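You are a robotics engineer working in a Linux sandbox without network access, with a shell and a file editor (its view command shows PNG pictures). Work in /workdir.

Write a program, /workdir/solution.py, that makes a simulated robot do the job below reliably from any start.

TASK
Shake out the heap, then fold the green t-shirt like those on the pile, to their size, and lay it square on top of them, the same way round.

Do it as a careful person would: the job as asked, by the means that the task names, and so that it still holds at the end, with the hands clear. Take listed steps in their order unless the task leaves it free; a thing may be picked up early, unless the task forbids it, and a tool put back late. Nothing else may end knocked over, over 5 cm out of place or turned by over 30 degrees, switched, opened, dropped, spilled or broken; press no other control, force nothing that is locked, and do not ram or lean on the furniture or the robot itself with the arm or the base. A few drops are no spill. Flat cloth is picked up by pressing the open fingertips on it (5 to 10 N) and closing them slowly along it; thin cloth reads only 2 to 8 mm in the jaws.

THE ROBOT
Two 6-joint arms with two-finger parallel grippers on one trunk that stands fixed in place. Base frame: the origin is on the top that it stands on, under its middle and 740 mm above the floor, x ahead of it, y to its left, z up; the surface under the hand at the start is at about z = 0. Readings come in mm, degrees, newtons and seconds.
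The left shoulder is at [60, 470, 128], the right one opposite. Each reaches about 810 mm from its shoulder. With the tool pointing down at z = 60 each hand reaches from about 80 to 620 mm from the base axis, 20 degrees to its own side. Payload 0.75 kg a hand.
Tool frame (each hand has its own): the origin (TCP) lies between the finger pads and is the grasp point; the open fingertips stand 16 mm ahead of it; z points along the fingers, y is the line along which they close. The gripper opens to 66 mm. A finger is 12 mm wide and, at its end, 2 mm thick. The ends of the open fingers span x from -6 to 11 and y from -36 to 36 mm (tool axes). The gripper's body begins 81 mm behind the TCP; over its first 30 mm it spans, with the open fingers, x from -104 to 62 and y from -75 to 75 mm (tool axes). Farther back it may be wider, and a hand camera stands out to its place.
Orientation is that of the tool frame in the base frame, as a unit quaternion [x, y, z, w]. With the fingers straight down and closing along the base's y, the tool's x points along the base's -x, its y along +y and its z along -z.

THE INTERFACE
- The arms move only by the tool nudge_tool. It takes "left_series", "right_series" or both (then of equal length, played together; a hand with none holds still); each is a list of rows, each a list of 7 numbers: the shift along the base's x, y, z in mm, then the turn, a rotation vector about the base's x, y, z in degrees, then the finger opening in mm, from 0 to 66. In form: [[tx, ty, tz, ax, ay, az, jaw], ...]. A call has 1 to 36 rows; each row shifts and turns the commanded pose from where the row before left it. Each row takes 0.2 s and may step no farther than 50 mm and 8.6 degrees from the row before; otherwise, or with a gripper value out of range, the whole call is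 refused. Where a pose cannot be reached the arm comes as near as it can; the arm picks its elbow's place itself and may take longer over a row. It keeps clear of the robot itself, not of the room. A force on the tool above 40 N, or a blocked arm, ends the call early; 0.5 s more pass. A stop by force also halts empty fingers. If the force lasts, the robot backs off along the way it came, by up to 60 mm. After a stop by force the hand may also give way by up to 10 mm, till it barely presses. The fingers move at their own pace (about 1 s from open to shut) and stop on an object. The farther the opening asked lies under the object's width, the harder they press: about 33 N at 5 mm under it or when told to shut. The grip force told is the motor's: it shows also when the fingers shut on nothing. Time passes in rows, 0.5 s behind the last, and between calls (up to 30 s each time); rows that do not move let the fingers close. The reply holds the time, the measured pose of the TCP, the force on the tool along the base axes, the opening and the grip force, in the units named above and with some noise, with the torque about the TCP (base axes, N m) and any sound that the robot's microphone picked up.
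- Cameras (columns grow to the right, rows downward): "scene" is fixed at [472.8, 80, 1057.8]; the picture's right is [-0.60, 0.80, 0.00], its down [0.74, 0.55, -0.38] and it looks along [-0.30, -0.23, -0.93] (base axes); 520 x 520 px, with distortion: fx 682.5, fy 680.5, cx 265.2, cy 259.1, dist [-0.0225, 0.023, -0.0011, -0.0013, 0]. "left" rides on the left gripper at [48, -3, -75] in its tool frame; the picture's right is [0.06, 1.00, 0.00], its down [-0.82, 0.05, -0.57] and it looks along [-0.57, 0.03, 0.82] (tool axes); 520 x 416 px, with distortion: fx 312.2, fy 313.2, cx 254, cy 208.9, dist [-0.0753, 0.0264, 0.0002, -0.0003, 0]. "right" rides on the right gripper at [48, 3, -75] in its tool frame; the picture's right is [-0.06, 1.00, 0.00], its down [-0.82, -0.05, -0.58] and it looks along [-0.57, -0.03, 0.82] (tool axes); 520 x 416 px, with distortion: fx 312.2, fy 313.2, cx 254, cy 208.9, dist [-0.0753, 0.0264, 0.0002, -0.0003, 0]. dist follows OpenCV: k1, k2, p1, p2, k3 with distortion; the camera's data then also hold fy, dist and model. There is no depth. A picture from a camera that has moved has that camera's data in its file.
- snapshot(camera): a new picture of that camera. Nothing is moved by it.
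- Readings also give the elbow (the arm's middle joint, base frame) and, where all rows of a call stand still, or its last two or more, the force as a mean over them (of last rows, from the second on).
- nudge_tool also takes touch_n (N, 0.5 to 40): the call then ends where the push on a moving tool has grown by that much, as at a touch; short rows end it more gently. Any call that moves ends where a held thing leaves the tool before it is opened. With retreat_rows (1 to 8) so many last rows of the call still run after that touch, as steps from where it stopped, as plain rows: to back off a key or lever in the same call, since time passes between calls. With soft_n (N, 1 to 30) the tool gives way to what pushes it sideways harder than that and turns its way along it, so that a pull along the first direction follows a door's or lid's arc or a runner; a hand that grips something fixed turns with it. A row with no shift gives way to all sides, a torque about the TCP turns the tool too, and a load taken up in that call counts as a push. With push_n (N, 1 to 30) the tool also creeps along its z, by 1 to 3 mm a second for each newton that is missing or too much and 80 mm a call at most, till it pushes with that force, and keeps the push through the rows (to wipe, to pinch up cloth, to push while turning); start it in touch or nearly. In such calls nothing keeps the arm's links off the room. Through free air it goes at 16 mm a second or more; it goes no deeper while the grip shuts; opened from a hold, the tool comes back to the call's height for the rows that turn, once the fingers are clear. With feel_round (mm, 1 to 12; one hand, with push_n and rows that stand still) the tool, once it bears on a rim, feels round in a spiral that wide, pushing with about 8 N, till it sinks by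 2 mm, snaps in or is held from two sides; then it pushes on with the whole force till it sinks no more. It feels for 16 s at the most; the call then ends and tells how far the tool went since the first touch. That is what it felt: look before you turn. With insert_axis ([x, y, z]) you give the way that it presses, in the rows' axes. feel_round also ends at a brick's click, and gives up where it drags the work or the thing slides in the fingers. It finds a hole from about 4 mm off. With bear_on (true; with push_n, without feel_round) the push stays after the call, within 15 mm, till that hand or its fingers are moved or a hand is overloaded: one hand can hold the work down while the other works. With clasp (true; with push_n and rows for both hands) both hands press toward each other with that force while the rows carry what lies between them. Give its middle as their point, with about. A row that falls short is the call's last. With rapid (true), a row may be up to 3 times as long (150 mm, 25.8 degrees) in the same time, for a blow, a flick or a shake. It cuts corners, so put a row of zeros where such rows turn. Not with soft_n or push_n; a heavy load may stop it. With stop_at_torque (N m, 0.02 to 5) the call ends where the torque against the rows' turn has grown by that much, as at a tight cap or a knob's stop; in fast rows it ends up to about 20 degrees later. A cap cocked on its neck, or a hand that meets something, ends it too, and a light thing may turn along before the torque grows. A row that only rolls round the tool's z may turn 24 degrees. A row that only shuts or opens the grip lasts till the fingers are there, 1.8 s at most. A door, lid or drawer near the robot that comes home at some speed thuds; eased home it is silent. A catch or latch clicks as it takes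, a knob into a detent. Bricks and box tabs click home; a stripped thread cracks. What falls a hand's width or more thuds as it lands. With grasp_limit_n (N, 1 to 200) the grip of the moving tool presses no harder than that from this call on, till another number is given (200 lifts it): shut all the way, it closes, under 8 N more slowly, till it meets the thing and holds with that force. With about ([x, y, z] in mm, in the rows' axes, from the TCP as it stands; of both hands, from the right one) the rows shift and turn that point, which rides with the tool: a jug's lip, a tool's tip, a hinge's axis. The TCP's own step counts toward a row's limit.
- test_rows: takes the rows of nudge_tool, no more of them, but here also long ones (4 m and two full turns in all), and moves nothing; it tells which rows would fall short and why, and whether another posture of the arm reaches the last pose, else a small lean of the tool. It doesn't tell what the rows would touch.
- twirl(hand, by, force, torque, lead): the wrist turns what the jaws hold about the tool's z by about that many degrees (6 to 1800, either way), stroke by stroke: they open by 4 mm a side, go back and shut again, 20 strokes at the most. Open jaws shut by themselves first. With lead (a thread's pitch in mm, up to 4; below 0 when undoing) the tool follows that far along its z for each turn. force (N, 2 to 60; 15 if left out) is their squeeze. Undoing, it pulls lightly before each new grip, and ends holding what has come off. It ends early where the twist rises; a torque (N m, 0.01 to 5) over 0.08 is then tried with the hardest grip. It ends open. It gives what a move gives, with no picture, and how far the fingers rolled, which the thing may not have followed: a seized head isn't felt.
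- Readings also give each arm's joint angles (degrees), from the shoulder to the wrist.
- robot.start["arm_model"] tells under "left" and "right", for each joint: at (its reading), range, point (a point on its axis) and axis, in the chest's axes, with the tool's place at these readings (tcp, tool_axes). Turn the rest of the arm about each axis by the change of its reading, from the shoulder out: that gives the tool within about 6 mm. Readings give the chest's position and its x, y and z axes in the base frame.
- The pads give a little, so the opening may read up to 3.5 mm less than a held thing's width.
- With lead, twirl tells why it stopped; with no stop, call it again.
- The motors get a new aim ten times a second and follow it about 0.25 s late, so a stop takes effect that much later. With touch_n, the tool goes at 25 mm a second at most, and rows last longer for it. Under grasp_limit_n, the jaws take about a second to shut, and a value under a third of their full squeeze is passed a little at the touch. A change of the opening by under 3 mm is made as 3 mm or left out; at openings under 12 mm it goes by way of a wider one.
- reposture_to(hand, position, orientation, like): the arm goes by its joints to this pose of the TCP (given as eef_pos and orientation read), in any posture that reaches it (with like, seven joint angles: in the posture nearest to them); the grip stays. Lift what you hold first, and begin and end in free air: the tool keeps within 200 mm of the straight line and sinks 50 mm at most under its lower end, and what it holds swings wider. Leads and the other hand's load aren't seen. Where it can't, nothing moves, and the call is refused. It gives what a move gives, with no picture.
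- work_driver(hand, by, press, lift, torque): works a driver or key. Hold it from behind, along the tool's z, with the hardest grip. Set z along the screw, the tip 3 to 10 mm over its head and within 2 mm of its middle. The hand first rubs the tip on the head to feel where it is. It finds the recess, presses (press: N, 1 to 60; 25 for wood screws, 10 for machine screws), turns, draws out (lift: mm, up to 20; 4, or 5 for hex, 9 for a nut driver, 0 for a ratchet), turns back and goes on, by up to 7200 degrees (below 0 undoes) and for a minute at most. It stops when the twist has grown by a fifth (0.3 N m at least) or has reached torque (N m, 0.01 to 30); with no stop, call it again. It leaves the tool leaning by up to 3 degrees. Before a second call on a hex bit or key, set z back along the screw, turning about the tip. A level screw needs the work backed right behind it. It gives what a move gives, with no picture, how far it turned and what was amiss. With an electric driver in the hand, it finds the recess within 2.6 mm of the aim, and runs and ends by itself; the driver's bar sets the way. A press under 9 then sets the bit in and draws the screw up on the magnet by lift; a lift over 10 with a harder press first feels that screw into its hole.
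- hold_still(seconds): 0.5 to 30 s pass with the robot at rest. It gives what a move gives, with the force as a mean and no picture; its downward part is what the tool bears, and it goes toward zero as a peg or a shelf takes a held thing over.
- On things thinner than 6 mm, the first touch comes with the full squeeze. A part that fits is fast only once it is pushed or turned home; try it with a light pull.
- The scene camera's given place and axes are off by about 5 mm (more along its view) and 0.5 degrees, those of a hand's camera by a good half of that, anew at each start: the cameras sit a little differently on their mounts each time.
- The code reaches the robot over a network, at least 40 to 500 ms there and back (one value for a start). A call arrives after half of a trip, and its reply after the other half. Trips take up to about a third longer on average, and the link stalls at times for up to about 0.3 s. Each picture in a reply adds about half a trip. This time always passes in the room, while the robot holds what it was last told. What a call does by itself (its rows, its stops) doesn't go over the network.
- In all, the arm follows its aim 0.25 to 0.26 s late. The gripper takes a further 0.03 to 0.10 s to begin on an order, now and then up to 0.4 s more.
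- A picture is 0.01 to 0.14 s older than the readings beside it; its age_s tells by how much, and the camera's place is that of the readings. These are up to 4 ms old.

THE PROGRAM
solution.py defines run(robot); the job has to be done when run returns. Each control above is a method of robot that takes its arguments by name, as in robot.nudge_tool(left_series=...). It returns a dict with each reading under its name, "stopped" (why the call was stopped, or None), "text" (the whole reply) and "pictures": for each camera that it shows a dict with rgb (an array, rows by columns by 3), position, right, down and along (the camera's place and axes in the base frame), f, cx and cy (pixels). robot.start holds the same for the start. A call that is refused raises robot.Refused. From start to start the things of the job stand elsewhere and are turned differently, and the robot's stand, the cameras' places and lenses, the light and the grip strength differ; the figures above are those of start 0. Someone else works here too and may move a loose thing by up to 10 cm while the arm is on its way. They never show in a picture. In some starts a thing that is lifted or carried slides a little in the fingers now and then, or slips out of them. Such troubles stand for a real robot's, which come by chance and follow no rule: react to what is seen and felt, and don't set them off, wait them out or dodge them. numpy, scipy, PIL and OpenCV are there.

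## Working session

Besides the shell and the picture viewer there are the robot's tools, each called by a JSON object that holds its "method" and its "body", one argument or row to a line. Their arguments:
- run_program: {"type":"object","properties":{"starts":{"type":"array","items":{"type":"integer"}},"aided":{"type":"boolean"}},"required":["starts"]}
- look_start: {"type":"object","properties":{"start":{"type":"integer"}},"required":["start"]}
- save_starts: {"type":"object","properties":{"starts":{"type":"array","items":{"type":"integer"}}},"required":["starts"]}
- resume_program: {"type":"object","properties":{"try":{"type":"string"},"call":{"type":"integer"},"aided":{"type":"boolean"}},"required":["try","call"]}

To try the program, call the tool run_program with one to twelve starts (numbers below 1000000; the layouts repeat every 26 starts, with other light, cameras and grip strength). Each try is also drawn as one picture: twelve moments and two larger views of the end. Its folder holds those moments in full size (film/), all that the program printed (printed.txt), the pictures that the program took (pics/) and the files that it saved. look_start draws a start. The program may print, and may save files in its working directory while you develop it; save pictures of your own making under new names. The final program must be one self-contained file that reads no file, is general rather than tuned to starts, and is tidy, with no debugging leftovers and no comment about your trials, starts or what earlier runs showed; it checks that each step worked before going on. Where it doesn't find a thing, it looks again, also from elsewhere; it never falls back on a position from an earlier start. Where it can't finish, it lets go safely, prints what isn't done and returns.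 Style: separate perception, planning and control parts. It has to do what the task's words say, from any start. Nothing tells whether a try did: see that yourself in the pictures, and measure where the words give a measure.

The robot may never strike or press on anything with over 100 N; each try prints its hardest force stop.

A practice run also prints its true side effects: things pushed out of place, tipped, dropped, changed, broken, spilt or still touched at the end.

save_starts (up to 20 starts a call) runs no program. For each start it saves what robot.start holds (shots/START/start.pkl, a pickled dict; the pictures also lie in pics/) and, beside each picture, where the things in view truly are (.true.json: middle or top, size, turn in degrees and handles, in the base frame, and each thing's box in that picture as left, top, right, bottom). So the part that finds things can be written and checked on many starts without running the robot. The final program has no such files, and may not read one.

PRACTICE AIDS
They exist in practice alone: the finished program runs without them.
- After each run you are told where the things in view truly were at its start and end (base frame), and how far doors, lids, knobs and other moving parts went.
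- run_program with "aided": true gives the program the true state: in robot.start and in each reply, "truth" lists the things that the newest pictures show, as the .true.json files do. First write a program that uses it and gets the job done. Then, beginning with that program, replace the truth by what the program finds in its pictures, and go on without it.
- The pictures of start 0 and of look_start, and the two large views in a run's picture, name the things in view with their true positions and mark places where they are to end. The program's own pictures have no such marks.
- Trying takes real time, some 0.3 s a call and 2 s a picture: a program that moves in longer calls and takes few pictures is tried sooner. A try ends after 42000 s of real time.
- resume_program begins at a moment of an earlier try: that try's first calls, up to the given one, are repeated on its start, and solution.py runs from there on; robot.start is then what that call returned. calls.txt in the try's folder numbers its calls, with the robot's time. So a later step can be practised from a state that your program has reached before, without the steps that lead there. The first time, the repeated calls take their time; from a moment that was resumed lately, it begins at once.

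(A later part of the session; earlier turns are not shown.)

```bash
cd /workdir; cat src/c_plan.py src/c_ways.py
```

```text
# ----------------------------------------------------------------------------- planning: the arms
# A pose is six numbers: the place of the fingertips, then yaw (the heading of the ridge that the
# fingers pinch up), roll (about that ridge) and tilt (about the line along which they close).

TIP = 16.0
UPPER_ARM, UPPER_ARM_BEND, FOREARM, HAND_LENGTH, FULL_REACH = 305.9, 11.25, 300.0, 216.0, 795.0
HAND_BALLS = np.array([[0, 22, -21, 12], [0, -22, -21, 12], [0, 28, -61, 20], [0, -28, -61, 20],
                       [0, 55, -113, 24], [0, -55, -113, 24], [0, 0, -130, 46], [0, 0, -176, 42],
                       [0, 0, -216, 46], [-60, 0, -131, 26], [-92, 0, -136, 32], [44, 0, -104, 20]], float)
BALL_RADII = np.r_[HAND_BALLS[:, 3], 48, 45, 42, 40, 40, 40]
ARM_FOOT = (118, 84), (58, 165)  # cylinders under a shoulder: radius and height
ROOM_BACK, ROOM_FRONT, ROOM_SIDE = -190, 555, 548
ATTITUDES = np.stack(np.meshgrid(np.arange(0, 360, 15.0), np.arange(-60, 61, 12.0), np.arange(-66, 67, 11.0),
                                 indexing="ij"), -1)
STEP_PRICES = 1.2, 0.3, 0.8
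APPROACH, HOVER, PILE_MARGIN, HAND_GAP = 130, 45, 16, 14
FORBIDDEN = 1e4


def euler(order, *angles):
    return Rotation.from_euler(order, np.stack(angles, -1), degrees=True).as_matrix()


def axes_of(poses):
    yaw, roll, tilt = np.reshape(poses, (-1, 6))[:, 3:].T
    return euler("ZXY", yaw, roll, 180 - tilt)


def poses_of(tips, axes):
    yaw, roll, pitch = Rotation.from_matrix(axes).as_euler("ZXY", degrees=True).T
    return np.c_[tips, yaw, roll, wrap(180 - pitch)]


def shifted(poses, shift):
    return poses + np.r_[shift, np.zeros(6 - len(shift))]


def gaps(balls, others):
    """The free space between two arms."""
    squares = (balls ** 2).sum(-1)[..., None] + (others ** 2).sum(-1)[..., None, :]
    distance = np.sqrt(abs(squares - 2 * balls @ np.swapaxes(others, -1, -2)))
    return (distance - BALL_RADII[:, None] - BALL_RADII).min((-1, -2))


def tightness(slack):
    """The cost of having only this much room."""
    return np.where(slack < 0, FORBIDDEN - 100 * slack, 3 * np.exp(-np.maximum(slack, 0) / 8))


class Arm:
    """The joints and the bulk of one arm, with its elbow up."""

    def __init__(self, shoulder):
        self.shoulder = np.asarray(shoulder, float)

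    def solve(self, poses):
        """The joint angles for poses, balls that enclose the arm, and how far the joints are from their ends."""
        tips, axes = np.reshape(poses, (-1, 6))[:, :3], axes_of(poses)
        wrist = tips - HAND_LENGTH * axes[:, :, 2] - self.shoulder
        out, reach, swing = norm(wrist[:, :2]), norm(wrist), heading(wrist.T)

        def corner(link, other):
            return np.degrees(np.arccos(np.clip((link ** 2 + reach ** 2 - other ** 2) / (2 * link * reach), -1, 1)))

        slope = heading((wrist[:, 2], out))
        upper, lower = slope - corner(UPPER_ARM, FOREARM), slope + corner(FOREARM, UPPER_ARM)
        hand = np.swapaxes(euler("ZY", swing, lower), 1, 2) @ axes
        lift, elbow_angle = upper - UPPER_ARM_BEND, lower - upper + UPPER_ARM_BEND
        twist, spin = heading(hand[:, :, 2].T), heading((-hand[:, 2, 0], hand[:, 2, 1]))
        bend = np.degrees(np.arccos(np.clip(hand[:, 2, 2], -1, 1)))
        elbow = UPPER_ARM * euler("ZY", swing, upper)[:, :, 2]
        share = np.linspace(0, 0.85, 6)[:, None]
        balls = np.concatenate([tips[:, None] + HAND_BALLS[:, :3] @ np.swapaxes(axes, 1, 2),
                                self.shoulder + elbow[:, None] * (1 - share) + wrist[:, None] * share], 1)
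        slack = np.min([596 - reach, (out - 80) / 3, 3 * (68 - lift), 3 * (172 - elbow_angle), 3 * (bend - 22),
                        3 * (122 - bend), 150 - abs(twist), 162 - abs(spin)], axis=0)
        return np.c_[swing, lift, elbow_angle, twist, bend, spin], balls, slack

    def poses(self, joints):
        swing, lift, elbow_angle, twist, bend, spin = np.reshape(joints, (-1, 6)).T
        forearm = euler("ZY", swing, lift + elbow_angle)
        axes = forearm @ euler("ZYZ", twist, bend, spin)
        wrist = UPPER_ARM * euler("ZY", swing, lift + UPPER_ARM_BEND)[:, :, 2] + FOREARM * forearm[:, :, 2]
        return poses_of(self.shoulder + wrist + HAND_LENGTH * axes[:, :, 2], axes)


@dataclass
class Hold:
    """A pinch and the way that the fingertips are to go with it."""

    track: np.ndarray       # from the pinch to where the cloth is let go
    ridge: float            # the best heading for the pinched ridge
    inward: np.ndarray      # where to try again if the fingers shut on nothing
    jaw: float = 30.0
    turn: object = 0.0      # of the cloth about the vertical, at each point of the track
    lean: object = 0.0      # the level part of the direction that the fingers should point in
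    splay: object = 0.0     # how far the ridge's far end is tipped up, at each point of the track
    stiffness: float = 1.0  # how much it harms to twist the cloth against the fingers
    sways: tuple = ()       # (index, shift): the hand must be able to move so from that point of the track
    price: float = 0.0      # what speaks against this hold
    thinnest: float = 0.0   # a narrower grip has missed some of the layers
    sweep: object = 0.0     # how the opened fingers go on, to brush the released edge down
    peek: object = 0.0      # how far beside the pinch the hand hovers, to see an edge of the cloth


@dataclass
class Way:
    """How one hand goes along a hold."""

    cost: float
    pinch: int              # the attitude that it pinches in
    poses: np.ndarray
    balls: np.ndarray       # that enclose the arm in each pose


def cheapest_attitudes(costs):
    """The cheapest way through the grid of attitudes, one step at most from each stage to the next.

    Returns what the way from each first attitude costs, and the best of these ways.
    """
    totals, shape = [costs[-1]], ATTITUDES.shape[:3]
    for cost in costs[-2::-1]:
        total = totals[-1].reshape(shape)
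        for axis, price in enumerate(STEP_PRICES):
            index = np.arange(shape[axis])
            before, after = (total.take(index + k, axis, mode="clip" if axis else "wrap") for k in (-1, 1))
            total = np.minimum(total, np.minimum(before, after) + price)
        totals.append(total.ravel() + cost)
    steps = np.array(list(itertools.product((-1, 0, 1), repeat=3)))
    way = [np.argmin(totals[-1])]
    for total in totals[-2::-1]:
        near = np.ravel_multi_index((np.unravel_index(way[-1], shape) + steps).T, shape, mode=("wrap", "clip", "clip"))
        way.append(near[np.argmin(total[near] + abs(steps) @ STEP_PRICES)])
    return totals[-1], way


class Options:
    """All attitudes that one hand could have along a hold, and what they cost.

    The stages are the approach, the hover, the points of the track, the sweep and the retreat.
    """

    def __init__(self, planner, hand, hold):
        count = len(hold.track)
        home = planner.arms[hand].shoulder[:2]
        first, last = hold.track[0], hold.track[-1] + hold.sweep
        points = np.vstack([first + at(25 * unit(home - first[:2]), APPROACH), first + hold.peek + (0, 0, HOVER),
                            hold.track, last, last + at(15 * unit(home - last[:2]), 70)])
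        stage = np.r_[0, 0, np.arange(count), count - 1, count - 1]
        self.poses = np.concatenate(np.broadcast_arrays(points[:, None], ATTITUDES.reshape(-1, 3)), -1)
        yaw, roll, tilt = ATTITUDES.reshape(-1, 3).T
        self.poses[..., 3] += hold.ridge + np.broadcast_to(hold.turn, count)[stage, None]
        self.poses[..., 5] += np.cos(np.radians(yaw)) * np.broadcast_to(hold.splay, count)[stage, None]
        size = self.poses.shape[:2]
        slack, balls = planner.slack(hand, self.poses)
        self.balls = balls.reshape(*size, -1, 3)
        self.spin = planner.arms[hand].solve(self.poses)[0][:, 5].reshape(size)
        pointing = axes_of(self.poses)[:, :2, 2].reshape(*size, 2)
        lean = np.broadcast_to(hold.lean, (count, 2))[stage, None]
        self.costs = tightness(slack).reshape(size) + 30 / count * norm(pointing - lean) ** 2
        self.costs[2:-2][hold.track[:, 2] == first[2]] += FORBIDDEN * (roll != 0)
        self.costs[2] += (self.costs[1] + FORBIDDEN * (abs(tilt) > 45) + (tilt / 22) ** 2
                          + 14 * (hold.stiffness * np.sin(np.radians(yaw))) ** 2 + hold.price)
        for index, shift in hold.sways:
            self.costs[2 + index] += tightness(planner.slack(hand, shifted(self.poses[2 + index], shift))[0])
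        self.firmness = max(hold.stiffness - 1, 0) * stage[:, None] / stage.sum()

    def pinches(self):
        """The most promising attitudes at the pinch, and what the ways from them cost at least."""
        totals = cheapest_attitudes(self.costs[2:])[0]
        best = np.argsort(totals)[:80]
        return best, totals[best]

    def choose(self, pinch, other=None):
        """The best way from this attitude at the pinch that keeps clear of the other arm's way."""
        yaw, _, tilt = (ATTITUDES.reshape(-1, 3) - ATTITUDES.reshape(-1, 3)[pinch]).T
        costs = self.costs + self.firmness * ((wrap(yaw) / 15) ** 2 + (tilt / 20) ** 2)
        costs[2] += FORBIDDEN * (np.arange(len(yaw)) != pinch)
        for cost, balls, other_balls in zip(costs, self.balls, other.balls if other else ()):
            free = cost < FORBIDDEN
            cost[free] += tightness(gaps(balls[free], other_balls) - HAND_GAP)
        for _ in range(6):
            totals, way = cheapest_attitudes(np.delete(costs, 1, 0))
            chosen = np.arange(len(costs)), np.insert(way, 1, way[1])
            spin = self.spin[chosen]
            wraps = np.flatnonzero(abs(np.diff(spin)) > 180)
            if not len(wraps):
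                break
            costs += FORBIDDEN * (abs(self.spin) > abs(spin[wraps[0]:wraps[0] + 2]).min() - 4)
        return Way(totals.min() + FORBIDDEN * len(wraps), pinch, self.poses[chosen], self.balls[chosen])


class Planner:
    """Finds poses and ways that the arms can take without touching each other or the room."""

    def __init__(self, start):
        self.arms = {h: Arm(np.add(start["arm_model"][h]["point"][1], start["chest position"])) for h in HANDS}
        self.pile = None
        self.mounts = {}
        for hand in HANDS:
            axes = Rotation.from_quat(start[hand + "_orientation"]).as_matrix()
            camera = Camera(start["pictures"][hand], True)
            self.mounts[hand] = (camera.position - start[hand + "_eef_pos"]) @ axes - (0, 0, TIP), camera.axes @ axes

    def slack(self, hand, poses):
        """How much room each pose leaves, and the balls that enclose the arm there."""
        _, balls, slack = self.arms[hand].solve(poses)
        plan, low = balls[..., :2], balls[..., 2] - BALL_RADII
        front = ROOM_FRONT

        def beyond(beside, top):
            return np.hypot(np.maximum(beside, 0), np.maximum(balls[..., 2] - top, 0))

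        limits = [ROOM_SIDE - abs(plan[..., 1]), plan[..., 0] - ROOM_BACK, norm(plan) - np.where(low < 70, 56, 42)]
        limits += [beyond(norm(plan - self.arms[hand].shoulder[:2]) - radius, top) for radius, top in ARM_FOOT]
        if self.pile is not None:
            limits.append(beyond(norm(np.maximum(abs(self.pile.local(plan)) - self.pile.size / 2 - PILE_MARGIN, 0)), PILE_TOP))
            front = max(front, self.pile.corners()[:, 0].max() + 130)
        limits.append(front - plan[..., 0])
        return np.min([slack, low[:, 4:].min(1), (np.min(limits, axis=0) - BALL_RADII).min(1)], axis=0), balls

    def rest(self, hand):
        return np.array([330, 440 * SIDE[hand], 220, -6 * SIDE[hand], 0, 0], float)

    def carry(self, holds):
        """The cost of some holds and each hand's poses for them."""
        if any(norm(hold.track - self.arms[hand].shoulder).max() > FULL_REACH for hand, hold in holds.items()):
            return np.inf, {}
        options = {hand: Options(self, hand, hold) for hand, hold in holds.items()}

        pinches, costs = zip(*(option.pinches() for option in options.values()))
        crowding = np.zeros(len(pinches[0]))
        if len(holds) == 2:
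            one, other = (option.balls[2, choice] for option, choice in zip(options.values(), pinches))
            crowding = 2 * tightness(gaps(one[:, None], other) - HAND_GAP)

        @cache
        def alone(hand, pinch):
            return options[hand].choose(pinch)

        def total(ways):
            return sum(way.cost for way in ways.values())

        def give_way(ways, first, second):
            ways = dict(ways)
            for hand, other in ((first, second), (second, first), (first, second)):
                ways[hand] = options[hand].choose(ways[hand].pinch, ways[other])
            return ways

        pairings = []
        for index in zip(*np.unravel_index(np.argsort(sum(np.ix_(*costs)) + crowding, axis=None)[:100], crowding.shape)):
            ways = {hand: alone(hand, choice[i]) for hand, choice, i in zip(holds, pinches, index)}
            pairings.append((total(ways) + crowding[index], ways))
        pairings.sort(key=lambda pairing: pairing[0])
        found = [pairings[0][1]]
        if len(holds) == 2 and total(found[0]) < FORBIDDEN and gaps(*(way.balls for way in found[0].values())).min() < 30:
            found = []
            for (least, ways), order in itertools.product(pairings[:4], (HANDS, HANDS[::-1])):
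                if all(total(other) > least + 10 for other in found):
                    found.append(give_way(ways, *order))
        best = min(found, key=total)
        return total(best), {hand: way.poses for hand, way in best.items()}

    def swings(self, hand, start, goal):
        """Some free ways, by the joints, from one pose to another: their detour, poses and balls."""
        arm, share = self.arms[hand], np.linspace(0, 1, 31)[:, None]
        first, last = arm.solve([start, goal])[0]
        floor = np.minimum(np.minimum(start[2] + 250 * share, goal[2] + 250 * (1 - share)) - 6, APPROACH - 6).T
        need = min(0, *self.slack(hand, [start, goal])[0]) - 2
        found = []
        for scales in (np.linspace(0, 1, 60), np.linspace(0.5, 2.5, 600)):
            detours = np.random.default_rng(0).normal(size=(len(scales), 6)) * (12, 10, 14, 14, 18, 14) * scales[:, None]
            poses = arm.poses(first + (last - first) * share + np.sin(np.pi * share) * detours[:, None])
            slack, balls = self.slack(hand, poses)
            poses, slack, balls = (a.reshape(len(scales), len(share), *a.shape[1:]) for a in (poses, slack, balls))
            free = (slack.min(1) > need) & (poses[..., 2] > floor).all(1)
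            found += [(norm(detours[i]), poses[i], balls[i]) for i in np.flatnonzero(free)]
            if found:
                break
        found.sort(key=lambda way: way[0])
        return found[:3] + found[3::max(1, len(found) // 7)]

    def route(self, starts, goals):
        """Poses that bring the empty hands to their goals together, or None."""
        ways = [self.swings(h, starts[h], goals[h]) if h in goals else [(0, None, self.slack(h, starts[h])[1])]
                for h in HANDS]
        best, lowest = None, FORBIDDEN
        for left, right in itertools.product(*ways):
            gap = gaps(left[2], right[2])
            cost = 0.05 * (left[0] + right[0]) + tightness(gap.min() - min(10, gap[0] - 2, gap[-1] - 2))
            if cost < lowest:
                best, lowest = {h: way[1] for h, way in zip(HANDS, (left, right)) if h in goals}, cost
        return best

    def hover(self, hand, point):
        """The cost and the pose from which the hand's camera sees this point from close above, just past the fingertips."""
        attitudes = ATTITUDES.reshape(-1, 3)
        axes = axes_of(np.c_[0 * attitudes, attitudes])
        poses = np.c_[point + (0, 0, 20) - 35 * axes[:, :, 2], attitudes]
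        sight = poses[:, :3] + axes @ self.mounts[hand][0] - point
        slant = norm(sight[:, :2]) / np.maximum(sight[:, 2], 1)
        spin = self.arms[hand].solve(poses)[0][:, 5]
        cost = tightness(self.slack(hand, poses)[0]) + norm(poses[:, 4:]) / 10 + abs(spin) / 60 + 5 * slant + FORBIDDEN * (slant > 0.9)
        return cost.min(), poses[np.argmin(cost)]

    def viewpoint(self, hand, points):
        """The cost and the pose from which the hand's camera sees most of these points from above."""
        place, camera_axes = self.mounts[hand]
        attitudes = ATTITUDES.reshape(-1, 3)
        axes = axes_of(np.c_[0 * attitudes, attitudes])
        middle = points.mean(0)
        homeward = Frame(middle[:2], heading(self.arms[hand].shoulder - middle))
        found = []
        for height, aside in itertools.product((280, 340, 400), ((0, 0), (80, 0), (-80, 0), (0, 80), (0, -80))):
            eye = at(homeward.world(aside), middle[2] + height)
            poses = np.c_[eye - axes @ place, attitudes]
            local = (points - eye) @ axes @ camera_axes.T
            u, v = np.moveaxis(local[..., :2] / np.maximum(local[..., 2:], 1), -1, 0)
            lost = behind_fingers(1.15 * u, v + 0.05) | (abs(u) > 0.74) | (abs(v) > 0.6)
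            cost = tightness(self.slack(hand, poses)[0]) + 80 * lost.mean(1) + norm(aside) / 20 + height / 200
            found.append((cost.min(), poses[np.argmin(cost)]))
        return min(found, key=lambda view: view[0])



# ----------------------------------------------------------------------------- planning: the cloth
# The shirt stays face up. A fold is made by lifting both ends of its line, so that the flap hangs
# down, and by laying the line down again on a slant, so that the flap trails under the rest.
# Each plan is a list of alternatives; an alternative gives a hold for each hand that takes part.

SHAKE_DEPTH = 100
LINE_JAW, LINE_INSET, LINE_LENGTH, LINE_LEAN, LINE_SWEEP, LINE_SHAKES = 40, 20, 404, 0.4, 18, 1
TUCK_STRETCH = 3
STACK_LEAN, STACK_JAW, STACK_BITE, STACK_STRETCH, STACK_SWEEP, STACK_STIFF, SPLAY = 0.5, 66, 22, 4, 15, 20, 24
SPREAD_SPAN, TIP_JAW = 442, 38
TOP_SPARE, PRINT_ASIDE, ROUNDING, LEAST_SPAN, END_SHORT, LAY_SCALE = 6, 4, 2, 100, 37, 0.87
BOARD_RIM, BOARD_GYRATION = 18, 92

# Ways of the fingertips, as (distance ahead of where they end, height).
SPREAD_WAY = [(-110, 375), (-195, 325), (-195, 275), (-140, 218), (-70, 182), (10, 167), (95, 164), (80, 128),
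              (50, 82), (22, 44), (0, 14)]
SIDE_WAY = [(-260, 360), (-305, 325), (-280, 262), (-225, 200), (-168, 140), (-113, 88), (-65, 50), (-30, 26), (0, 12)]
HEM_WAY = [(-300, 465), (-345, 430), (-320, 360), (-255, 270), (-180, 180), (-110, 100), (-50, 42), (0, 12)]
TUCK_WAY = [(0, 0), (-12, 35), (-35, 80), (-70, 122), (-120, 158), (-168, 170), (-160, 142), (-120, 108), (-80, 70),
            (-45, 40), (-20, 22), (0, 12)]
PEEL_WAY = [(0, 0), (-5, 45), (-18, 100), (-35, 160), (-50, 220), (-50, 270)]
STACK_WAY = [(-217, 268), (-216, 240), (-213, 215), (-195, 191), (-172, 167), (-135, 132), (-96, 96), (-55, 58),
             (-23, 33), (0, 20)]
DRAG_WAY = [(-1, 500), (-0.9, 430), (-0.7, 320), (-0.48, 200), (-0.26, 90), (-0.11, 35), (0, 15)]


@dataclass
class Hang:
    """How the shirt hangs between the hands, and how they lay it down."""

    span: float
    height: float
    shakes: int
    way: list
    lean: float = 0.0
    sweep: float = 0.0


HEM_HANG = Hang(HEM_WIDTH - 25, 470, 2, HEM_WAY)


def spread_hang(higher):
    return Hang(SPREAD_SPAN, 395, 2, [(x, z + higher * (120 < z < 200)) for x, z in SPREAD_WAY])


def line_hang(length):
    return Hang(length - 2 * LINE_INSET, 395, LINE_SHAKES, SIDE_WAY, LINE_LEAN, LINE_SWEEP)


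def either_way(first, second):
    return [dict(zip(HANDS, pair)) for pair in ((first, second), (second, first))]


def trailing(count, last, lean):
    """A lean that grows over the last points of a track."""
    return np.r_[np.zeros(count - last), np.linspace(0, 1, last)][:, None] * lean


def tip_grip(shirt, tip, depth=20):
    """A pinch just inside a corner, with its ridge pointing into the cloth."""
    inward = shirt.inward(tip)
    return Hold(at([tip + depth * inward], 0), heading(inward), inward, TIP_JAW)


def line_grip(end, inward, deeper=0):
    """A pinch through both faces of the shirt, just inside one end of a fold line."""
    return Hold(at([end + (LINE_INSET + deeper) * inward], 0), heading(inward), inward, LINE_JAW + deeper, stiffness=2, thinnest=2.3)


def led(grip, shift):
    """The grip with a first move close above the table."""
    return replace(grip, track=np.vstack([grip.track, grip.track + at(shift, 15)]))


def plan_hang(grips, goal, hang):
    """Lifts the shirt by a left and a right grip, spreads it, and lays it down along the goal's axis."""
    starts, lead = np.array([grip.track[-1, :2] for grip in grips]), len(grips[0].track) - 1
    middle, span = starts.mean(0), norm(starts[0] - starts[1])
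    leftward = goal.across * np.sign(goal.across[1])
    swing = wrap(heading(leftward) - heading(starts[0] - starts[1]))
    top = np.array([285, goal.origin[1]])
    shares = np.array([0, 0, 0.08, 0.22, 0.38, 0.54, 0.7, 0.86, 1, 1])
    heights = np.r_[np.linspace(0, hang.height, len(shares) - 1), hang.height]
    spans = np.r_[span + (0.88 * hang.span - span) * shares[:-1] ** (1.5 if span < 0.88 * hang.span else 0.3), hang.span]
    progress = np.r_[np.zeros(lead), shares, np.ones(len(hang.way))]

    def hold(grip, side, shift):
        outward = side * direction(heading(leftward) - swing * (1 - progress))
        lift = at(middle + (top - middle) * shares[:, None] + outward[lead:-len(hang.way)] * spans[:, None] / 2, heights)
        lay = [at(goal.world((x, 0)) + (shift, 0) + outward[-1] * (hang.span - 12 * (z > 250)) / 2, z) for x, z in hang.way]
        turn = swing + wrap(heading(-outward[0]) - heading(grip.inward))
        lean = -0.35 * progress[:, None] * outward + trailing(len(progress), 5, -hang.lean * goal.along)
        return replace(grip, track=np.vstack([grip.track, lift[1:], lay]), turn=turn * progress, lean=lean,
                       sways=[(lead + len(lift) - 1, (0, 0, -SHAKE_DEPTH))], price=abs(shift) / 3,
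                       sweep=at(hang.sweep * goal.along, 3))

    return [{hand: hold(grip, SIDE[hand], shift) for hand, grip in zip(HANDS, grips)} for shift in (0, 25, -25)]


def plan_drag(hand, grip, start, end):
    """Lifts the shirt high by one point and lays it out in a line, so that its farthest corner lies at the start."""
    lay = np.array([at(end + share * (end - start), z) for share, z in DRAG_WAY])
    shares = np.linspace(0, 1, 9)[:-1, None]
    track = np.vstack([grip.track[0] + (lay[0] - grip.track[0]) * shares ** (2, 2, 1), lay])
    return {hand: replace(grip, track=track, stiffness=0.5, sways=[(len(shares), (0, 0, -SHAKE_DEPTH))])}


def plan_tuck(grips, outward):
    """Raises a fold line until its flap hangs free, and lays it back where it was, with the flap under it."""
    distance, height = np.transpose(TUCK_WAY)
    holds = []
    for grip in grips:
        stretch = TUCK_STRETCH * np.minimum(np.arange(len(height)) / 3, 1)[:, None] * grip.inward
        track = at(grip.track[0, :2] + distance[:, None] * outward - stretch, height)
        holds.append(replace(grip, track=track, lean=trailing(len(track), 5, -LINE_LEAN * outward),
                             sweep=at(LINE_SWEEP * outward, 3)))
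    return either_way(*holds)


def slid(pile, distance, turn):
    """The pile's box after it has gone this far to its left, along an arc that turns it."""
    return pile.moved(distance * direction(pile.angle + 90 + turn / 2), turn)


def plan_push(hand, pile, distance, turn):
    """Slides the pile by the edge of its board, with the open fingertips on the table."""
    way = np.sign(distance)
    contact = np.array([np.clip(np.radians(turn) / distance * BOARD_GYRATION ** 2, -60, 60),
                        -way * (pile.size[1] / 2 + BOARD_RIM + 6)])
    shares = np.array([0, 0, 0.33, 0.67, 1])
    boards = [slid(pile, share * distance, share * turn) for share in shares]
    track = at([board.world(contact) for board in boards], 0)
    track[0, :2] -= 30 * way * pile.across
    return [{hand: Hold(track, pile.angle + 90, None, OPEN, turn * shares, 0.33 * way * pile.across,
                       stiffness=60, sweep=at(-25 * way * boards[-1].across, 15))}]


def cross_fold(strip, pile):
    """A frame on the middle of the strip's cross fold, facing the hem, and how far to either side to pinch.

    The pinches take in the inner edges of the flaps, where those hang in balance with their sleeves.
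    """
    box = Box(strip.outline, -90)
    star = box.local(strip.star)
    middle = Frame(box.world((star[0] + COLLAR_AHEAD - pile.size[0] - TOP_SPARE, 0)), box.angle + 90)
    centre = middle.local(MAP_POINTS[strip.print].mean(0))[0] - PRINT_ASIDE
    edges = np.array([middle.local(strip.end(middle, 0, way))[0] for way in (-1, 1)])
    reach = np.clip(2 * abs(edges - centre) + 2 * ROUNDING - BODY_WIDTH / 2 + STACK_BITE, 25, 70)
    pinches = centre + (-1, 1) * (reach + max(0, LEAST_SPAN - reach.sum()) / 2)
    return Frame(middle.world((edges.mean(), 0)), box.angle + 180), edges.mean() - pinches


def plan_stacking(start, pinches, pile):
    """Lifts the strip by its cross fold and lays it on the pile, collar first, with the hem end under it."""
    end = Frame(pile.world((END_SHORT - pile.size[0] / 2, 0)), pile.angle + 180)
    turn = wrap(end.angle - start.angle)
    rise = np.array([at(start.world((x, 0)), z + 3) for x, z in PEEL_WAY])
    lay = np.array([at(end.world((x * LAY_SCALE, 0)), z + PILE_TOP) for x, z in STACK_WAY])
    swing = np.linspace(at(rise[-1], lay[0, 2]), lay[0], 6)[:-1]
    progress = np.r_[np.zeros(len(rise)), np.linspace(0, 1, 6)[:-1], np.ones(len(lay))]
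    raised = np.minimum(np.arange(len(progress)) / 3, 1)
    holds = []
    for aside in pinches:
        outward = np.sign(aside) * direction(start.angle + 90 + turn * progress)
        track = np.vstack([rise, swing, lay]) + at((abs(aside) + STACK_STRETCH * raised[:, None]) * outward, 0)
        lean = trailing(len(track), 5, -STACK_LEAN * end.along) - 0.7 * raised[:, None] * outward
        holds.append(Hold(track, heading(-outward[0]), outward[0], STACK_JAW, turn * progress, lean, SPLAY * raised,
                          STACK_STIFF, thinnest=4.4, sweep=at(STACK_SWEEP * end.along, 3), peek=at(25 * outward[0], 0)))
    return either_way(*holds)
```

```bash
cd /workdir; cat src/d_move.py src/dev.py; cat tools/make.py tools/rec.py tools/steps.sh
```

```text
# ----------------------------------------------------------------------------- control

OPEN, EMPTY, PRESS, RELEASE = 66.0, 1.0, 7.0, 12.0
MOST_ROWS, FULL_GRIP = 36, 200


class Hands:
    """Moves the hands and keeps track of what they were last told."""

    def __init__(self, robot, planner):
        self.robot, self.planner, self.reading = robot, planner, robot.start
        self.aim = {hand: self.pose(hand) for hand in HANDS}
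        self.jaw = {hand: OPEN for hand in HANDS}

    def pose(self, hand):
        axes = Rotation.from_quat([self.reading[hand + "_orientation"]]).as_matrix()
        return poses_of(self.reading[hand + "_eef_pos"] + TIP * axes[:, :, 2], axes)[0]

    def holds(self, hand):
        return self.jaw[hand] == 0 and self.reading[hand + "_grip_width"] > EMPTY

    def strain(self):
        """By how much the hands are nearer together than they were told to be."""
        return norm(np.subtract(*self.aim.values())[:3]) - norm(np.subtract(*map(self.pose, HANDS))[:3])

    def camera(self, name):
        return Camera(self.robot.snapshot(camera=name)["pictures"][name], name in HANDS)

    def rows(self, hand, poses):
        poses = np.vstack([self.aim[hand], poses])
        axes = axes_of(poses)
        turns = Rotation.from_matrix(axes[1:] @ np.swapaxes(axes[:-1], 1, 2)).as_rotvec(degrees=True)
        shifts = np.diff(poses[:, :3] - TIP * axes[:, :, 2], axis=0)
        return np.c_[shifts, turns, np.full(len(shifts), self.jaw[hand])].tolist()

    def play(self, poses, **options):
        """Sends one row for each pose. A hand that falls short of one goes on from there, and catches up by degrees."""
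        while any(map(len, poses.values())):
            series = {hand + "_series": self.rows(hand, way[:MOST_ROWS]) for hand, way in poses.items()}
            self.reading = self.robot.nudge_tool(**series, **options)
            if self.reading["stopped"]:
                self.aim.update({hand: self.pose(hand) for hand in poses})
                raise Setback(self.reading["stopped"])
            shortfalls = re.findall(r"(left|right) hand out of reach\D*(\d+).*?short by ([\d.]+)", self.reading["text"])
            done = min((int(row) for _, row, _ in shortfalls), default=MOST_ROWS)
            self.aim.update({hand: way[:done][-1] for hand, way in poses.items()})
            poses = {hand: way[done:] for hand, way in poses.items()}
            for hand, _, gap in shortfalls:
                miss = self.pose(hand) - self.aim[hand]
                miss = np.r_[float(gap) * unit(miss[:3]), wrap(miss[3:])]
                made_up = np.arange(1, len(poses[hand]) + 1) / max(norm(miss[:3]) / 3, norm(miss[3:]) / 0.6, 1)
                self.aim[hand] = self.aim[hand] + miss
                poses[hand] = poses[hand] + miss * np.maximum(1 - made_up, 0)[:, None]
            if any(float(gap) > 40 for _, _, gap in shortfalls):
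                raise Setback("a pose was out of reach")

    def move(self, waypoints, step=44.0, **options):
        """Goes through the waypoints together, by this many mm a row at most."""
        ways = {hand: np.vstack([self.aim[hand], way]) for hand, way in waypoints.items()}
        lengths = []
        for way in ways.values():
            way[:, 3] = np.unwrap(way[:, 3], period=360)
            axes = Rotation.from_matrix(axes_of(way))
            turns = np.degrees((axes[1:] * axes[:-1].inv()).magnitude())
            lengths += [norm(np.diff(way[:, :3], axis=0)) / step, turns / 7.5]
        clock = np.r_[0, np.cumsum(np.max(lengths, axis=0) + 1e-6)]
        ticks = np.linspace(0, clock[-1], int(clock[-1]) + 2)[1:]
        self.play({hand: np.transpose([np.interp(ticks, clock, column) for column in way.T])
                   for hand, way in ways.items()}, **options)

    def settle(self, goals):
        """Makes up for what the soft joints leave the fingertips short of their goals."""
        errors = {hand: goal[:2] - self.pose(hand)[:2] for hand, goal in goals.items()}
        if max(map(norm, errors.values())) > 3:
            self.move({hand: shifted(self.aim[hand], np.clip(error, -12, 12)) for hand, error in errors.items()})

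    def unwind(self, hand):
        """Takes a hand to its resting place by its joints, if its arm is not in the posture that is planned with."""
        rest = self.planner.rest(hand)
        joints = np.insert(self.planner.arms[hand].solve([self.pose(hand), rest])[0], 2, 0, axis=1)
        joints[:, ::2] *= -SIDE[hand]  # the left arm reads as the mirror image of the right one
        planned, resting = joints
        if abs(planned - self.reading[hand + "_joint angles"]).max() > 90:
            self.get_clear([hand])
            axes = axes_of(rest)[0]
            self.reading = self.robot.reposture_to(hand=hand, position=list(rest[:3] - TIP * axes[:, 2]),
                                                   orientation=list(Rotation.from_matrix(axes).as_quat()), like=list(resting))
            self.aim[hand] = self.pose(hand) if self.reading["stopped"] else rest

    def travel(self, goals):
        """Takes the hands to these poses, one after the other if need be."""
        for hand in goals:
            self.unwind(hand)
        goals = {h: goal for h, goal in goals.items() if norm(goal[:3] - self.aim[h][:3]) > 1
                 or norm(wrap(goal[3:] - self.aim[h][3:])) > 1}
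        self.jaw.update({hand: OPEN for hand in goals if not self.holds(hand)})
        while goals:
            choices = [goals] + [{hand: goal} for hand, goal in goals.items() if len(goals) > 1]
            route = next(filter(None, (self.planner.route(self.aim, choice) for choice in choices)), None)
            if route is None:
                raise Setback("there is no free way for the hands")
            self.move(route)
            goals = {hand: goal for hand, goal in goals.items() if hand not in route}

    def rest(self, **others):
        """Takes the hands out of the scene camera's view, but for those that are given another pose."""
        self.travel({hand: others.get(hand, self.planner.rest(hand)) for hand in HANDS})
        for hand in set(HANDS) - set(others):
            astray = self.aim[hand] - self.pose(hand)
            if norm(astray[:3]) > 18 or norm(wrap(astray[3:])) > 5:
                self.aim[hand] = shifted(self.pose(hand), (0, 0, 7))

    def work_jaws(self, jaws, rows=1, **options):
        self.jaw.update(jaws)
        self.play({hand: np.tile(self.aim[hand], (rows, 1)) for hand in jaws}, **options)

    def press(self, jaws):
        """Lets the open fingertips sink until they bear on the cloth."""
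        for _ in range(4):
            before = {hand: self.pose(hand)[2] for hand in jaws}
            self.work_jaws(jaws, rows=2, push_n=PRESS)
            if all(self.reading[h + "_ft_force"][2] > PRESS or before[h] - self.pose(h)[2] < 1 for h in jaws):
                return

    def touch(self, poses, jaws):
        """Sets the open fingertips down at these poses and presses them on."""
        goals = {hand: shifted(pose, (0, 0, 3) - 7 * axes_of(pose)[0, :, 2]) for hand, pose in poses.items()}
        self.jaw.update(jaws)
        self.move({hand: [shifted(goal, (0, 0, 25)), goal] for hand, goal in goals.items()}, step=14)
        self.settle(goals)
        self.press(jaws)

    def ease(self, hands):
        """Takes note of how far pressing has moved the fingertips."""
        for hand in hands:
            pointing = axes_of(self.aim[hand])[0, :, 2]
            self.aim[hand] = shifted(self.aim[hand], pointing * ((self.pose(hand) - self.aim[hand])[:3] @ pointing))

    def pinch(self, poses, holds):
        """Shuts the fingertips on the cloth, and again a little farther on where they caught too little."""
        waiting = list(poses)
        for attempt in range(4):
            jaws = {hand: holds[hand].jaw for hand in waiting}
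            if attempt:
                self.work_jaws(jaws)
            self.touch({hand: shifted(poses[hand], 6 * attempt * holds[hand].inward) for hand in waiting}, jaws)
            self.work_jaws(dict.fromkeys(waiting, 0), push_n=PRESS)
            self.ease(waiting)
            waiting = [hand for hand in waiting if not self.holds(hand)
                       or attempt < 2 and self.reading[hand + "_grip_width"] < holds[hand].thinnest]
            if not waiting:
                return
        raise Setback("the fingers did not get the cloth")

    def loosen(self, hand, force):
        """Eases a grip to this force for a moment."""
        try:
            self.work_jaws({hand: 0}, rows=4, grasp_limit_n=force)
        finally:
            self.work_jaws({hand: 0}, grasp_limit_n=FULL_GRIP)

    def check_grips(self, hands):
        if not all(map(self.holds, hands)):
            raise Setback("the cloth slipped out of the fingers")

    def carry(self, waypoints, step=30.0):
        self.check_grips(waypoints)
        self.move(waypoints, step)
        self.check_grips(waypoints)

    def steer(self, waypoints, parts):
        """Carries the cloth in parts, making up in each for what the soft joints left the hands short before."""
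        for part in parts:
            lags = {hand: np.clip(self.aim[hand][:3] - self.pose(hand)[:3], -30, 30) for hand in waypoints}
            self.carry({hand: shifted(way[part], lags[hand]) for hand, way in waypoints.items()})

    def shake(self, times):
        stroke = np.array([-1, -1, 0, 0] * times)[:, None] * (0, 0, SHAKE_DEPTH, 0, 0, 0)
        self.play({hand: self.aim[hand] + stroke for hand in filter(self.holds, HANDS)}, rapid=True)

    def let_go(self, retreats):
        self.work_jaws({hand: self.reading[hand + "_grip_width"] + RELEASE for hand in retreats})
        self.move(retreats, step=20)

    def get_clear(self, hands=HANDS):
        """Sets down whatever is still held, opens the fingers and raises them off the cloth."""
        for hand in filter(self.holds, hands):
            low = np.tile(self.aim[hand], (12, 1))
            low[:, 2] = np.linspace(low[0, 2], min(low[0, 2], 40), len(low))
            slack = self.planner.slack(hand, low)[0]
            with suppress(Setback):
                self.move({hand: low[np.logical_and.accumulate(slack >= min(slack[0], 0))]})
        for hand in hands:
            if self.jaw[hand] == 0:
                with suppress(Setback):
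                    self.work_jaws({hand: 30})
            if self.aim[hand][2] < APPROACH:
                homeward = unit(self.planner.arms[hand].shoulder[:2] - self.aim[hand][:2])
                raised = [shifted(self.aim[hand], at(back * homeward, APPROACH - self.aim[hand][2])) for back in (0, 25, -25, 50, -50)]
                with suppress(Setback):
                    self.move({hand: max(raised, key=lambda pose: min(self.planner.slack(hand, pose)[0][0], 20))})



# ============================ development only
import time as _time, json as _json, traceback as _tb
_log=open('log.txt','w'); _t0=_time.time(); _S={'n':0,'truth':[]}
def log(*a): print(*a,file=_log,flush=True)
def _I(v): return np.round(np.array(v,float)).astype(int).tolist()
class _Robot:
    def __init__(s,r): s.r=r; s.start=r.start; s.Refused=r.Refused; s.keep(r.start)
    def keep(s,l):
        for t in l.get('truth') or []:
            k=t['name']+('top' if t['name'].startswith('folded') and t['centre'][2]>30 else ''); _S[k]=t
        return l
    def nudge_tool(s,**k):
        l=s.keep(s.r.nudge_tool(**k)); _S['n']+=1
        for ln in l['text'].split('\n'):
            if not any(k in ln.split(':')[0] for k in('clock','eef','orient','ft_','grip_w','finger_f','joint angles','joints allow','elbow','chest','mean force','so far')): log('     !',ln[:200])
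        return l
    def reposture_to(s,**k):
        log('REPOSTURE',k['hand']); _S['n']+=1; l=s.r.reposture_to(**k); log('   ',l[k['hand']+'_joint angles'],l['stopped']); return l
    def snapshot(s,**k):
        _S['n']+=1; return s.keep(s.r.snapshot(**k))
def _tee():
    t=_S.get('green t-shirt')
    if t:
        K=np.array(t['corners'])[:,:2]
        log('     tee own',_I(t['own_corners']),'neck',_I(t['neck']),'open',t['lies_open'],'top',t['top_z'],'corners',_I(K),'sides',_I(norm(K-np.roll(K,1,0))))
def _pile():
    t=_S.get('folded green t-shirttop')
    return (_I(t['centre'][:2]),wrap(t['yaw']+90)) if t else None
def _wrap(cls,name,after=None,before=None):
    f=getattr(cls,name) if cls else globals()[name]
    def g(*a,**k):
        if before: before(*a,**k)
        t=_time.process_time()
        try: r=f(*a,**k)
        except (Setback,GiveUp) as e:
            if not getattr(e,'told',0): log('SETBACK in',name,':',e); e.told=1
            raise
        _S['cpu']=_time.process_time()-t
        if after: after(r,*a,**k)
        return r
    if cls: setattr(cls,name,g)
    else: globals()[name]=g
def _show(tag):
    def f(r,s,*a,**k):
        l=s.reading; o='%s #%d t%.1f w%.0f'%(tag,_S['n'],l['clock'],_time.time()-_t0)
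        for h in (a[0] if a and isinstance(a[0],dict) else HANDS): o+=' | %s %s c%s F%s w%.1f'%(h[0],_I(s.pose(h)[:3]),_I(np.r_[s.aim[h][:3],wrap(s.aim[h][3:])]),_I(l[h+'_ft_force']),l[h+'_grip_width'])+('/%.0f'%l[h+'_finger_force'] if tag=='  shut' else '')
        log(o.replace(', ',','))
    return f
for _n in('let_go','carry','shake','settle','press'): _wrap(Hands,_n,_show(_n))
_wrap(Hands,'work_jaws',lambda r,s,j,**k: _show('  shut')(r,s,j) if min(j.values())==0 else None)
_wrap(Hands,'play'); _wrap(Hands,'travel'); _wrap(Job,'take'); _wrap(Eyes,'offset'); _wrap(Eyes,'from_above')
_wrap(None,'register',lambda r,c,tip,v,f,*a,**k: log('  register #%d'%_S['n'],_I(tip),None if r[0] is None else _I(r[0]),'agree %.2f cpu %.1f'%(r[1],_S['cpu'])))
_wrap(None,'local_offset',lambda r,c,v,f,e: log('  offset #%d'%_S['n'],_I(f),_I(r[0]),'exp',_I(e),'agree %.2f'%r[1],_I(_S['green t-shirt']['neck']) if 'green t-shirt' in _S else ''))
_wrap(Planner,'carry',lambda r,s,holds: log('  plan cost %.1f cpu %.1f'%(r[0],_S['cpu']),*[(h[0],_I(np.r_[w[2,:2],wrap(w[2,3:])]),_I(np.r_[w[-2,:2],wrap(w[-2,3:])])) for h,w in r[1].items()]))
_wrap(Options,'__init__',lambda r,s,p,h,hold: [log('    blocked',h,i,_I(s.poses[i,0,:3]),_I((FORBIDDEN-c.min())/100)) for i,c in enumerate(s.costs) if c.min()>=FORBIDDEN])
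_wrap(Eyes,'find_shirt',lambda r,s,*a: (log('LOOK #%d'%_S['n'],*(('centre',_I(r.centre),'area',_I(area(r.mask)),'print',_I(area(r.print)),'star',None if r.star is None else _I(r.star),'diag',_I(norm(np.subtract(*r.diagonal())))) if r else ('NONE',))),_tee()))
_wrap(Eyes,'sight_pile',lambda r,*a: log('PILE #%d'%_S['n'],r and (_I(r.box.origin),round(r.box.angle,1),_I(r.box.size),'star',_I(r.box.local(r.top.star)),len(r.top.hidden)),'true',_pile()))
_wrap(Eyes,'find_pile',lambda r,*a: log('PILE close',_I(r.origin),round(r.angle,1),'true',_pile()))
def _top(r,s):
    b=s.sighting.box; L=b.local(r.outline); _S['k']=_S.get('k',0)+1
    log('TOP #%d'%_S['n'],'pile',_pile()); _tee(); log('     seen','over',_I(L.max(0)-b.size/2),_I(-L.min(0)-b.size/2),'fill %.2f'%(area(r.mask)/Box(r.outline,0).size.prod()),'star',None if r.star is None else _I(b.local(r.star)))
    A,B=np.meshgrid(np.arange(160,-160,-1.),np.arange(150,-150,-1.),indexing='ij'); c=copy.copy(_S['cam']); G=globals(); keep=G['MAP_POINTS']; G['MAP_POINTS']=b.world(np.dstack([A,B]))
    im=c.top_view(r.view.height)[0][...,::-1].copy(); G['MAP_POINTS']=keep
    cv2.polylines(im,[np.round((160,150)-b.local(s.sighting.top.outline))[:,::-1].astype(np.int32)],True,(0,0,255),1); cv2.imwrite('top_%d.png'%_S['k'],im)
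_wrap(Eyes,'top_of_pile',_top)
_wrap(Hands,'camera',lambda r,*a:_S.update(cam=r))
_wrap(None,'cross_fold',lambda r,s,p: log('CROSS',_I(r[0].origin),round(r[0].angle,1),_I(r[1]),'box',_I(Box(s.outline,-90).size),'star',_I(r[0].local(s.star))))
for _n in('drag_by_corner','hang_by_corners','hang_by_apex','check_pile','hang_by_sleeves','take_off_pile','recover','fold_first_side','fold_second_side','stack','push_pile'):
    _wrap(Job,_n,before=lambda *a,_n=_n,**k: _step(_n))
_LIMIT=5400
def _step(n):
    log('STEP',n); _S['step']=n; _S['watch']=n in('stack','push_pile')
    if n[:4] in('drag','hang','take','fold') and _time.time()-_t0>_LIMIT: raise GiveUp('dev time limit')
_wrap(Job,'folded_so_far',lambda r,*a: log('     WIDTHS',[_I(np.ptp([f.local(r[0].end(f,0,w))[0] for w in(1,-1)])) for f in [Frame(r[0].star+d*r[1].along,r[1].angle+90) for d in(-320,-230,-140,-60,20)]]))
_wrap(Eyes,'star_under',lambda r,s,h,p: log('     star',h,None if r is None else _I(r if not _pile() else Frame(*_pile()).local(r)),_I(s.hands.aim[h][3:])))
_wrap(None,'printed_things',lambda r,c,z: c.on_hand or not _pile() or [log('     star scene',_I(Frame(*_pile()).local(t.star)),_I(Box(t.outline,_pile()[1]).angle-_pile()[1]),len(t.hidden)) for t in r if t.star is not None and norm(t.star-_pile()[0])<80])
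_wrap(Job,'trial_pull'); _wrap(Hands,'strain',lambda r,s: log('     strain %.0f'%r))
_wrap(Fit,'__init__',lambda r,s,t,b: log('     FIT',_I(s.shift),_I(s.poking),s.folded,s.square,'print',area(t.print)))
def _save(r,*a):
    if r:
        import pickle,gzip; _S['look']='look_%03d'%_S['n']; _S['im']=im=r.view.rgb[...,::-1].copy(); im[~r.view.seen]//=2; cv2.imwrite(_S['look']+'.png',im)
        cv2.imwrite(_S['look']+'m.png',(r.view.green*100+r.view.seen*50).astype(np.uint8))
_wrap(Eyes,'find_shirt',_save)
def _mark(s,poses,holds):
    for h,o in holds.items(): cv2.circle(_S['im'],_I((o.track[0,:2]-MAP_CORNER)/CELL),3,(0,0,255) if h=='right' else (255,0,0),-1)
    cv2.imwrite(_S['look']+'g.png',_S['im'])
_wrap(Hands,'pinch',before=_mark)
for _n in [n for n in list(globals()) if n.startswith('plan_') and n!='plan_drag']:
    _wrap(None,_n,before=lambda *a,_n=_n,**k: log(_n.upper(),*[(_I(x.origin),round(x.angle,1),_I(getattr(x,'size',0))) if isinstance(x,Frame) else _I(x) for x in a if not isinstance(x,(Cloth,str,Hang,Hold,dict)) and not (isinstance(x,list) and isinstance(x[0],Hold))]))
def _hanging(r,s,w,*a,**k):
    if not _S.get('watch'): return
    s.robot.snapshot(camera='scene'); t=_S.get('green t-shirt')
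    a,b=(s.pose(h)[:3] for h in HANDS); f=Frame((a+b)[:2]/2,heading(a-b)-90); L=lambda P:_I(np.c_[f.local(np.array(P)[:,:2]),np.array(P)[:,2:]])
    log('     HANG',L(t['corners']),'own',L(t['own_corners']),'neck',L([t['neck']]))
_wrap(Hands,'carry',_hanging)
_DROP=None
def _drop(r,s,*a,**k):
    global _DROP
    if _DROP and _S.get('step')==_DROP[0] and min(s.aim[h][2] for h in _DROP[1:])>150:
        hs=_DROP[1:]; _DROP=None; log('DROP',hs); s.work_jaws(dict.fromkeys(hs,25),rows=3); s.work_jaws(dict.fromkeys(hs,0),rows=3)
_wrap(Hands,'carry',_drop)
def _resume(r):
    st=r.start=dict(r.start); log('RESUME',[k for k in st if 'left' not in k and 'right' not in k],list(st['pictures']))
    st['pictures']={h:r.snapshot(camera=h)['pictures'][h] for h in HANDS}
    st.setdefault('arm_model',{h:{'point':[0,[60,470*SIDE[h],0]]} for h in HANDS})
    job=Job(r); job.lifted=True
    def pile(x,y,a): job.planner.pile=Box(Frame((x,y),a).world([(110,91),(-110,91),(-110,-91),(110,-91)]),a)
    def offsets(l,r): job.eyes.offsets={'left':[np.array(l,float)],'right':[np.array(r,float)]}
    G=globals(); G.update(job=job,pile=pile,offsets=offsets); log(_RESUME)
    try: exec(_RESUME,G)
    except Exception as e: log(_tb.format_exc()); print('CRASH',repr(e)[:150])
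_run=run
def run(robot):
    if _RESUME: return _resume(_Robot(robot))
    if _KEYS:
        p=robot.start['pictures']; k=p['left']['f']*7+p['scene']['f']+3*p['scene']['position'][0]
        v=_KEYS[min(_KEYS,key=lambda q:abs(q-k))]; log('VARIANT',v); exec(v,globals())
    r=_Robot(robot)
    try: _run(r)
    except Exception as e: log(_tb.format_exc()); print('CRASH',repr(e)[:150])
    r.snapshot(camera='scene'); log('END #%d'%_S['n'],'pile',_pile()); _tee()
"""make.py final | make.py [start='python statements' ...] : builds solution.py (with logging unless final)"""
import sys,pickle,glob
src=''.join(open(f).read() for f in sorted(glob.glob('/workdir/src/?_*.py')))
if sys.argv[1:]!=['final']:
    K={}; R=None
    if sys.argv[1:2]==['resume']: R=sys.argv[2]; del sys.argv[1:]
    for a in sys.argv[1:]:
        s,v=a.split('=',1); p=pickle.load(open(f'/workdir/shots/{s}/start.pkl','rb'))['pictures']
        K[round(float(p['left']['f']*7+p['scene']['f']+3*p['scene']['position'][0]),1)]=v
    assert len(K)==len(sys.argv)-1
    src+=''.join(open(f).read() for f in glob.glob('/workdir/src/exp.py'))+open('/workdir/src/dev.py').read()+f'_KEYS={K!r}; _RESUME={R!r}\n'; print([int(a.split('=')[0]) for a in sys.argv[1:]])
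open('/workdir/solution.py','w').write(src)
"""rec.py runs: what the recognisers say of all saved looks"""
import sys,glob,re,cv2,numpy as np,collections,types
G={}; exec(open('/workdir/src/a_base.py').read()+open('/workdir/src/b_see.py').read(),G)
def load(f):
    m=cv2.imread(f[:-4]+'m.png',0); v=G['TopView'].__new__(G['TopView']); v.rgb=cv2.imread(f)[...,::-1].copy(); v.green=m>=100; v.seen=m%100>0; v.height=4
    v.table_light=np.percentile(v.rgb.mean(-1)[v.seen&~v.green],60); return G['Cloth'](v,G['regions'](v.green,9000)[0])
if __name__=='__main__':
    C=collections.defaultdict(list)
    for run in sys.argv[1:]:
        for d in glob.glob(f'/workdir/runs/{run}_start*'):
            last='start'
            for l in open(d+'/log.txt'):
                if l.startswith('STEP') and l.split()[1] not in('fold_second_side','stack','push_pile'): last=l.split()[1]
                m=re.match(r'LOOK #(\d+) c',l); f=m and f'{d}/look_{int(m[1]):03d}.png'
                if m and last!='fold_first_side' and glob.glob(f[:-4]+'m.png'):
                    c=load(f); s=c.sleeve_tips(); C[last,'ends' if s and c.ends() else 'sleeves' if s else '-','tee' if c.tee() else '-','print' if G['area'](c.print)>600 else '-'].append(f"{run[1:]}/{d.split('start')[1]}/{m[1]}")
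    for k in sorted(C): print(k,len(C[k]),*C[k][:7])
#!/bin/bash
# steps.sh run: one line per try
for d in $(ls -d /workdir/runs/$1_* | sort -V); do echo -n "${d##*start}: "; grep -E "STEP|strain|SETBACK|DROP|FIT|CRASH|Traceback|  !|REPOST" $d/log.txt | sed 's/STEP //; s/ *strain /s/; s/SETBACK in \([a-z_]*\) : \(.\{0,28\}\).*/!\1(\2)/; s/hang_by_/h_/; s/fold_first_side/F1/; s/fold_second_side/F2/; s/drag_by_corner/drag/; s/ *! .*out of reach.*short by \([0-9]*\).*/short\1/; s/ *! stopped.*//; s/ print.*//; s/  */ /g' | uniq | tr '\n' ' ' | cut -c1-600; echo; done
```

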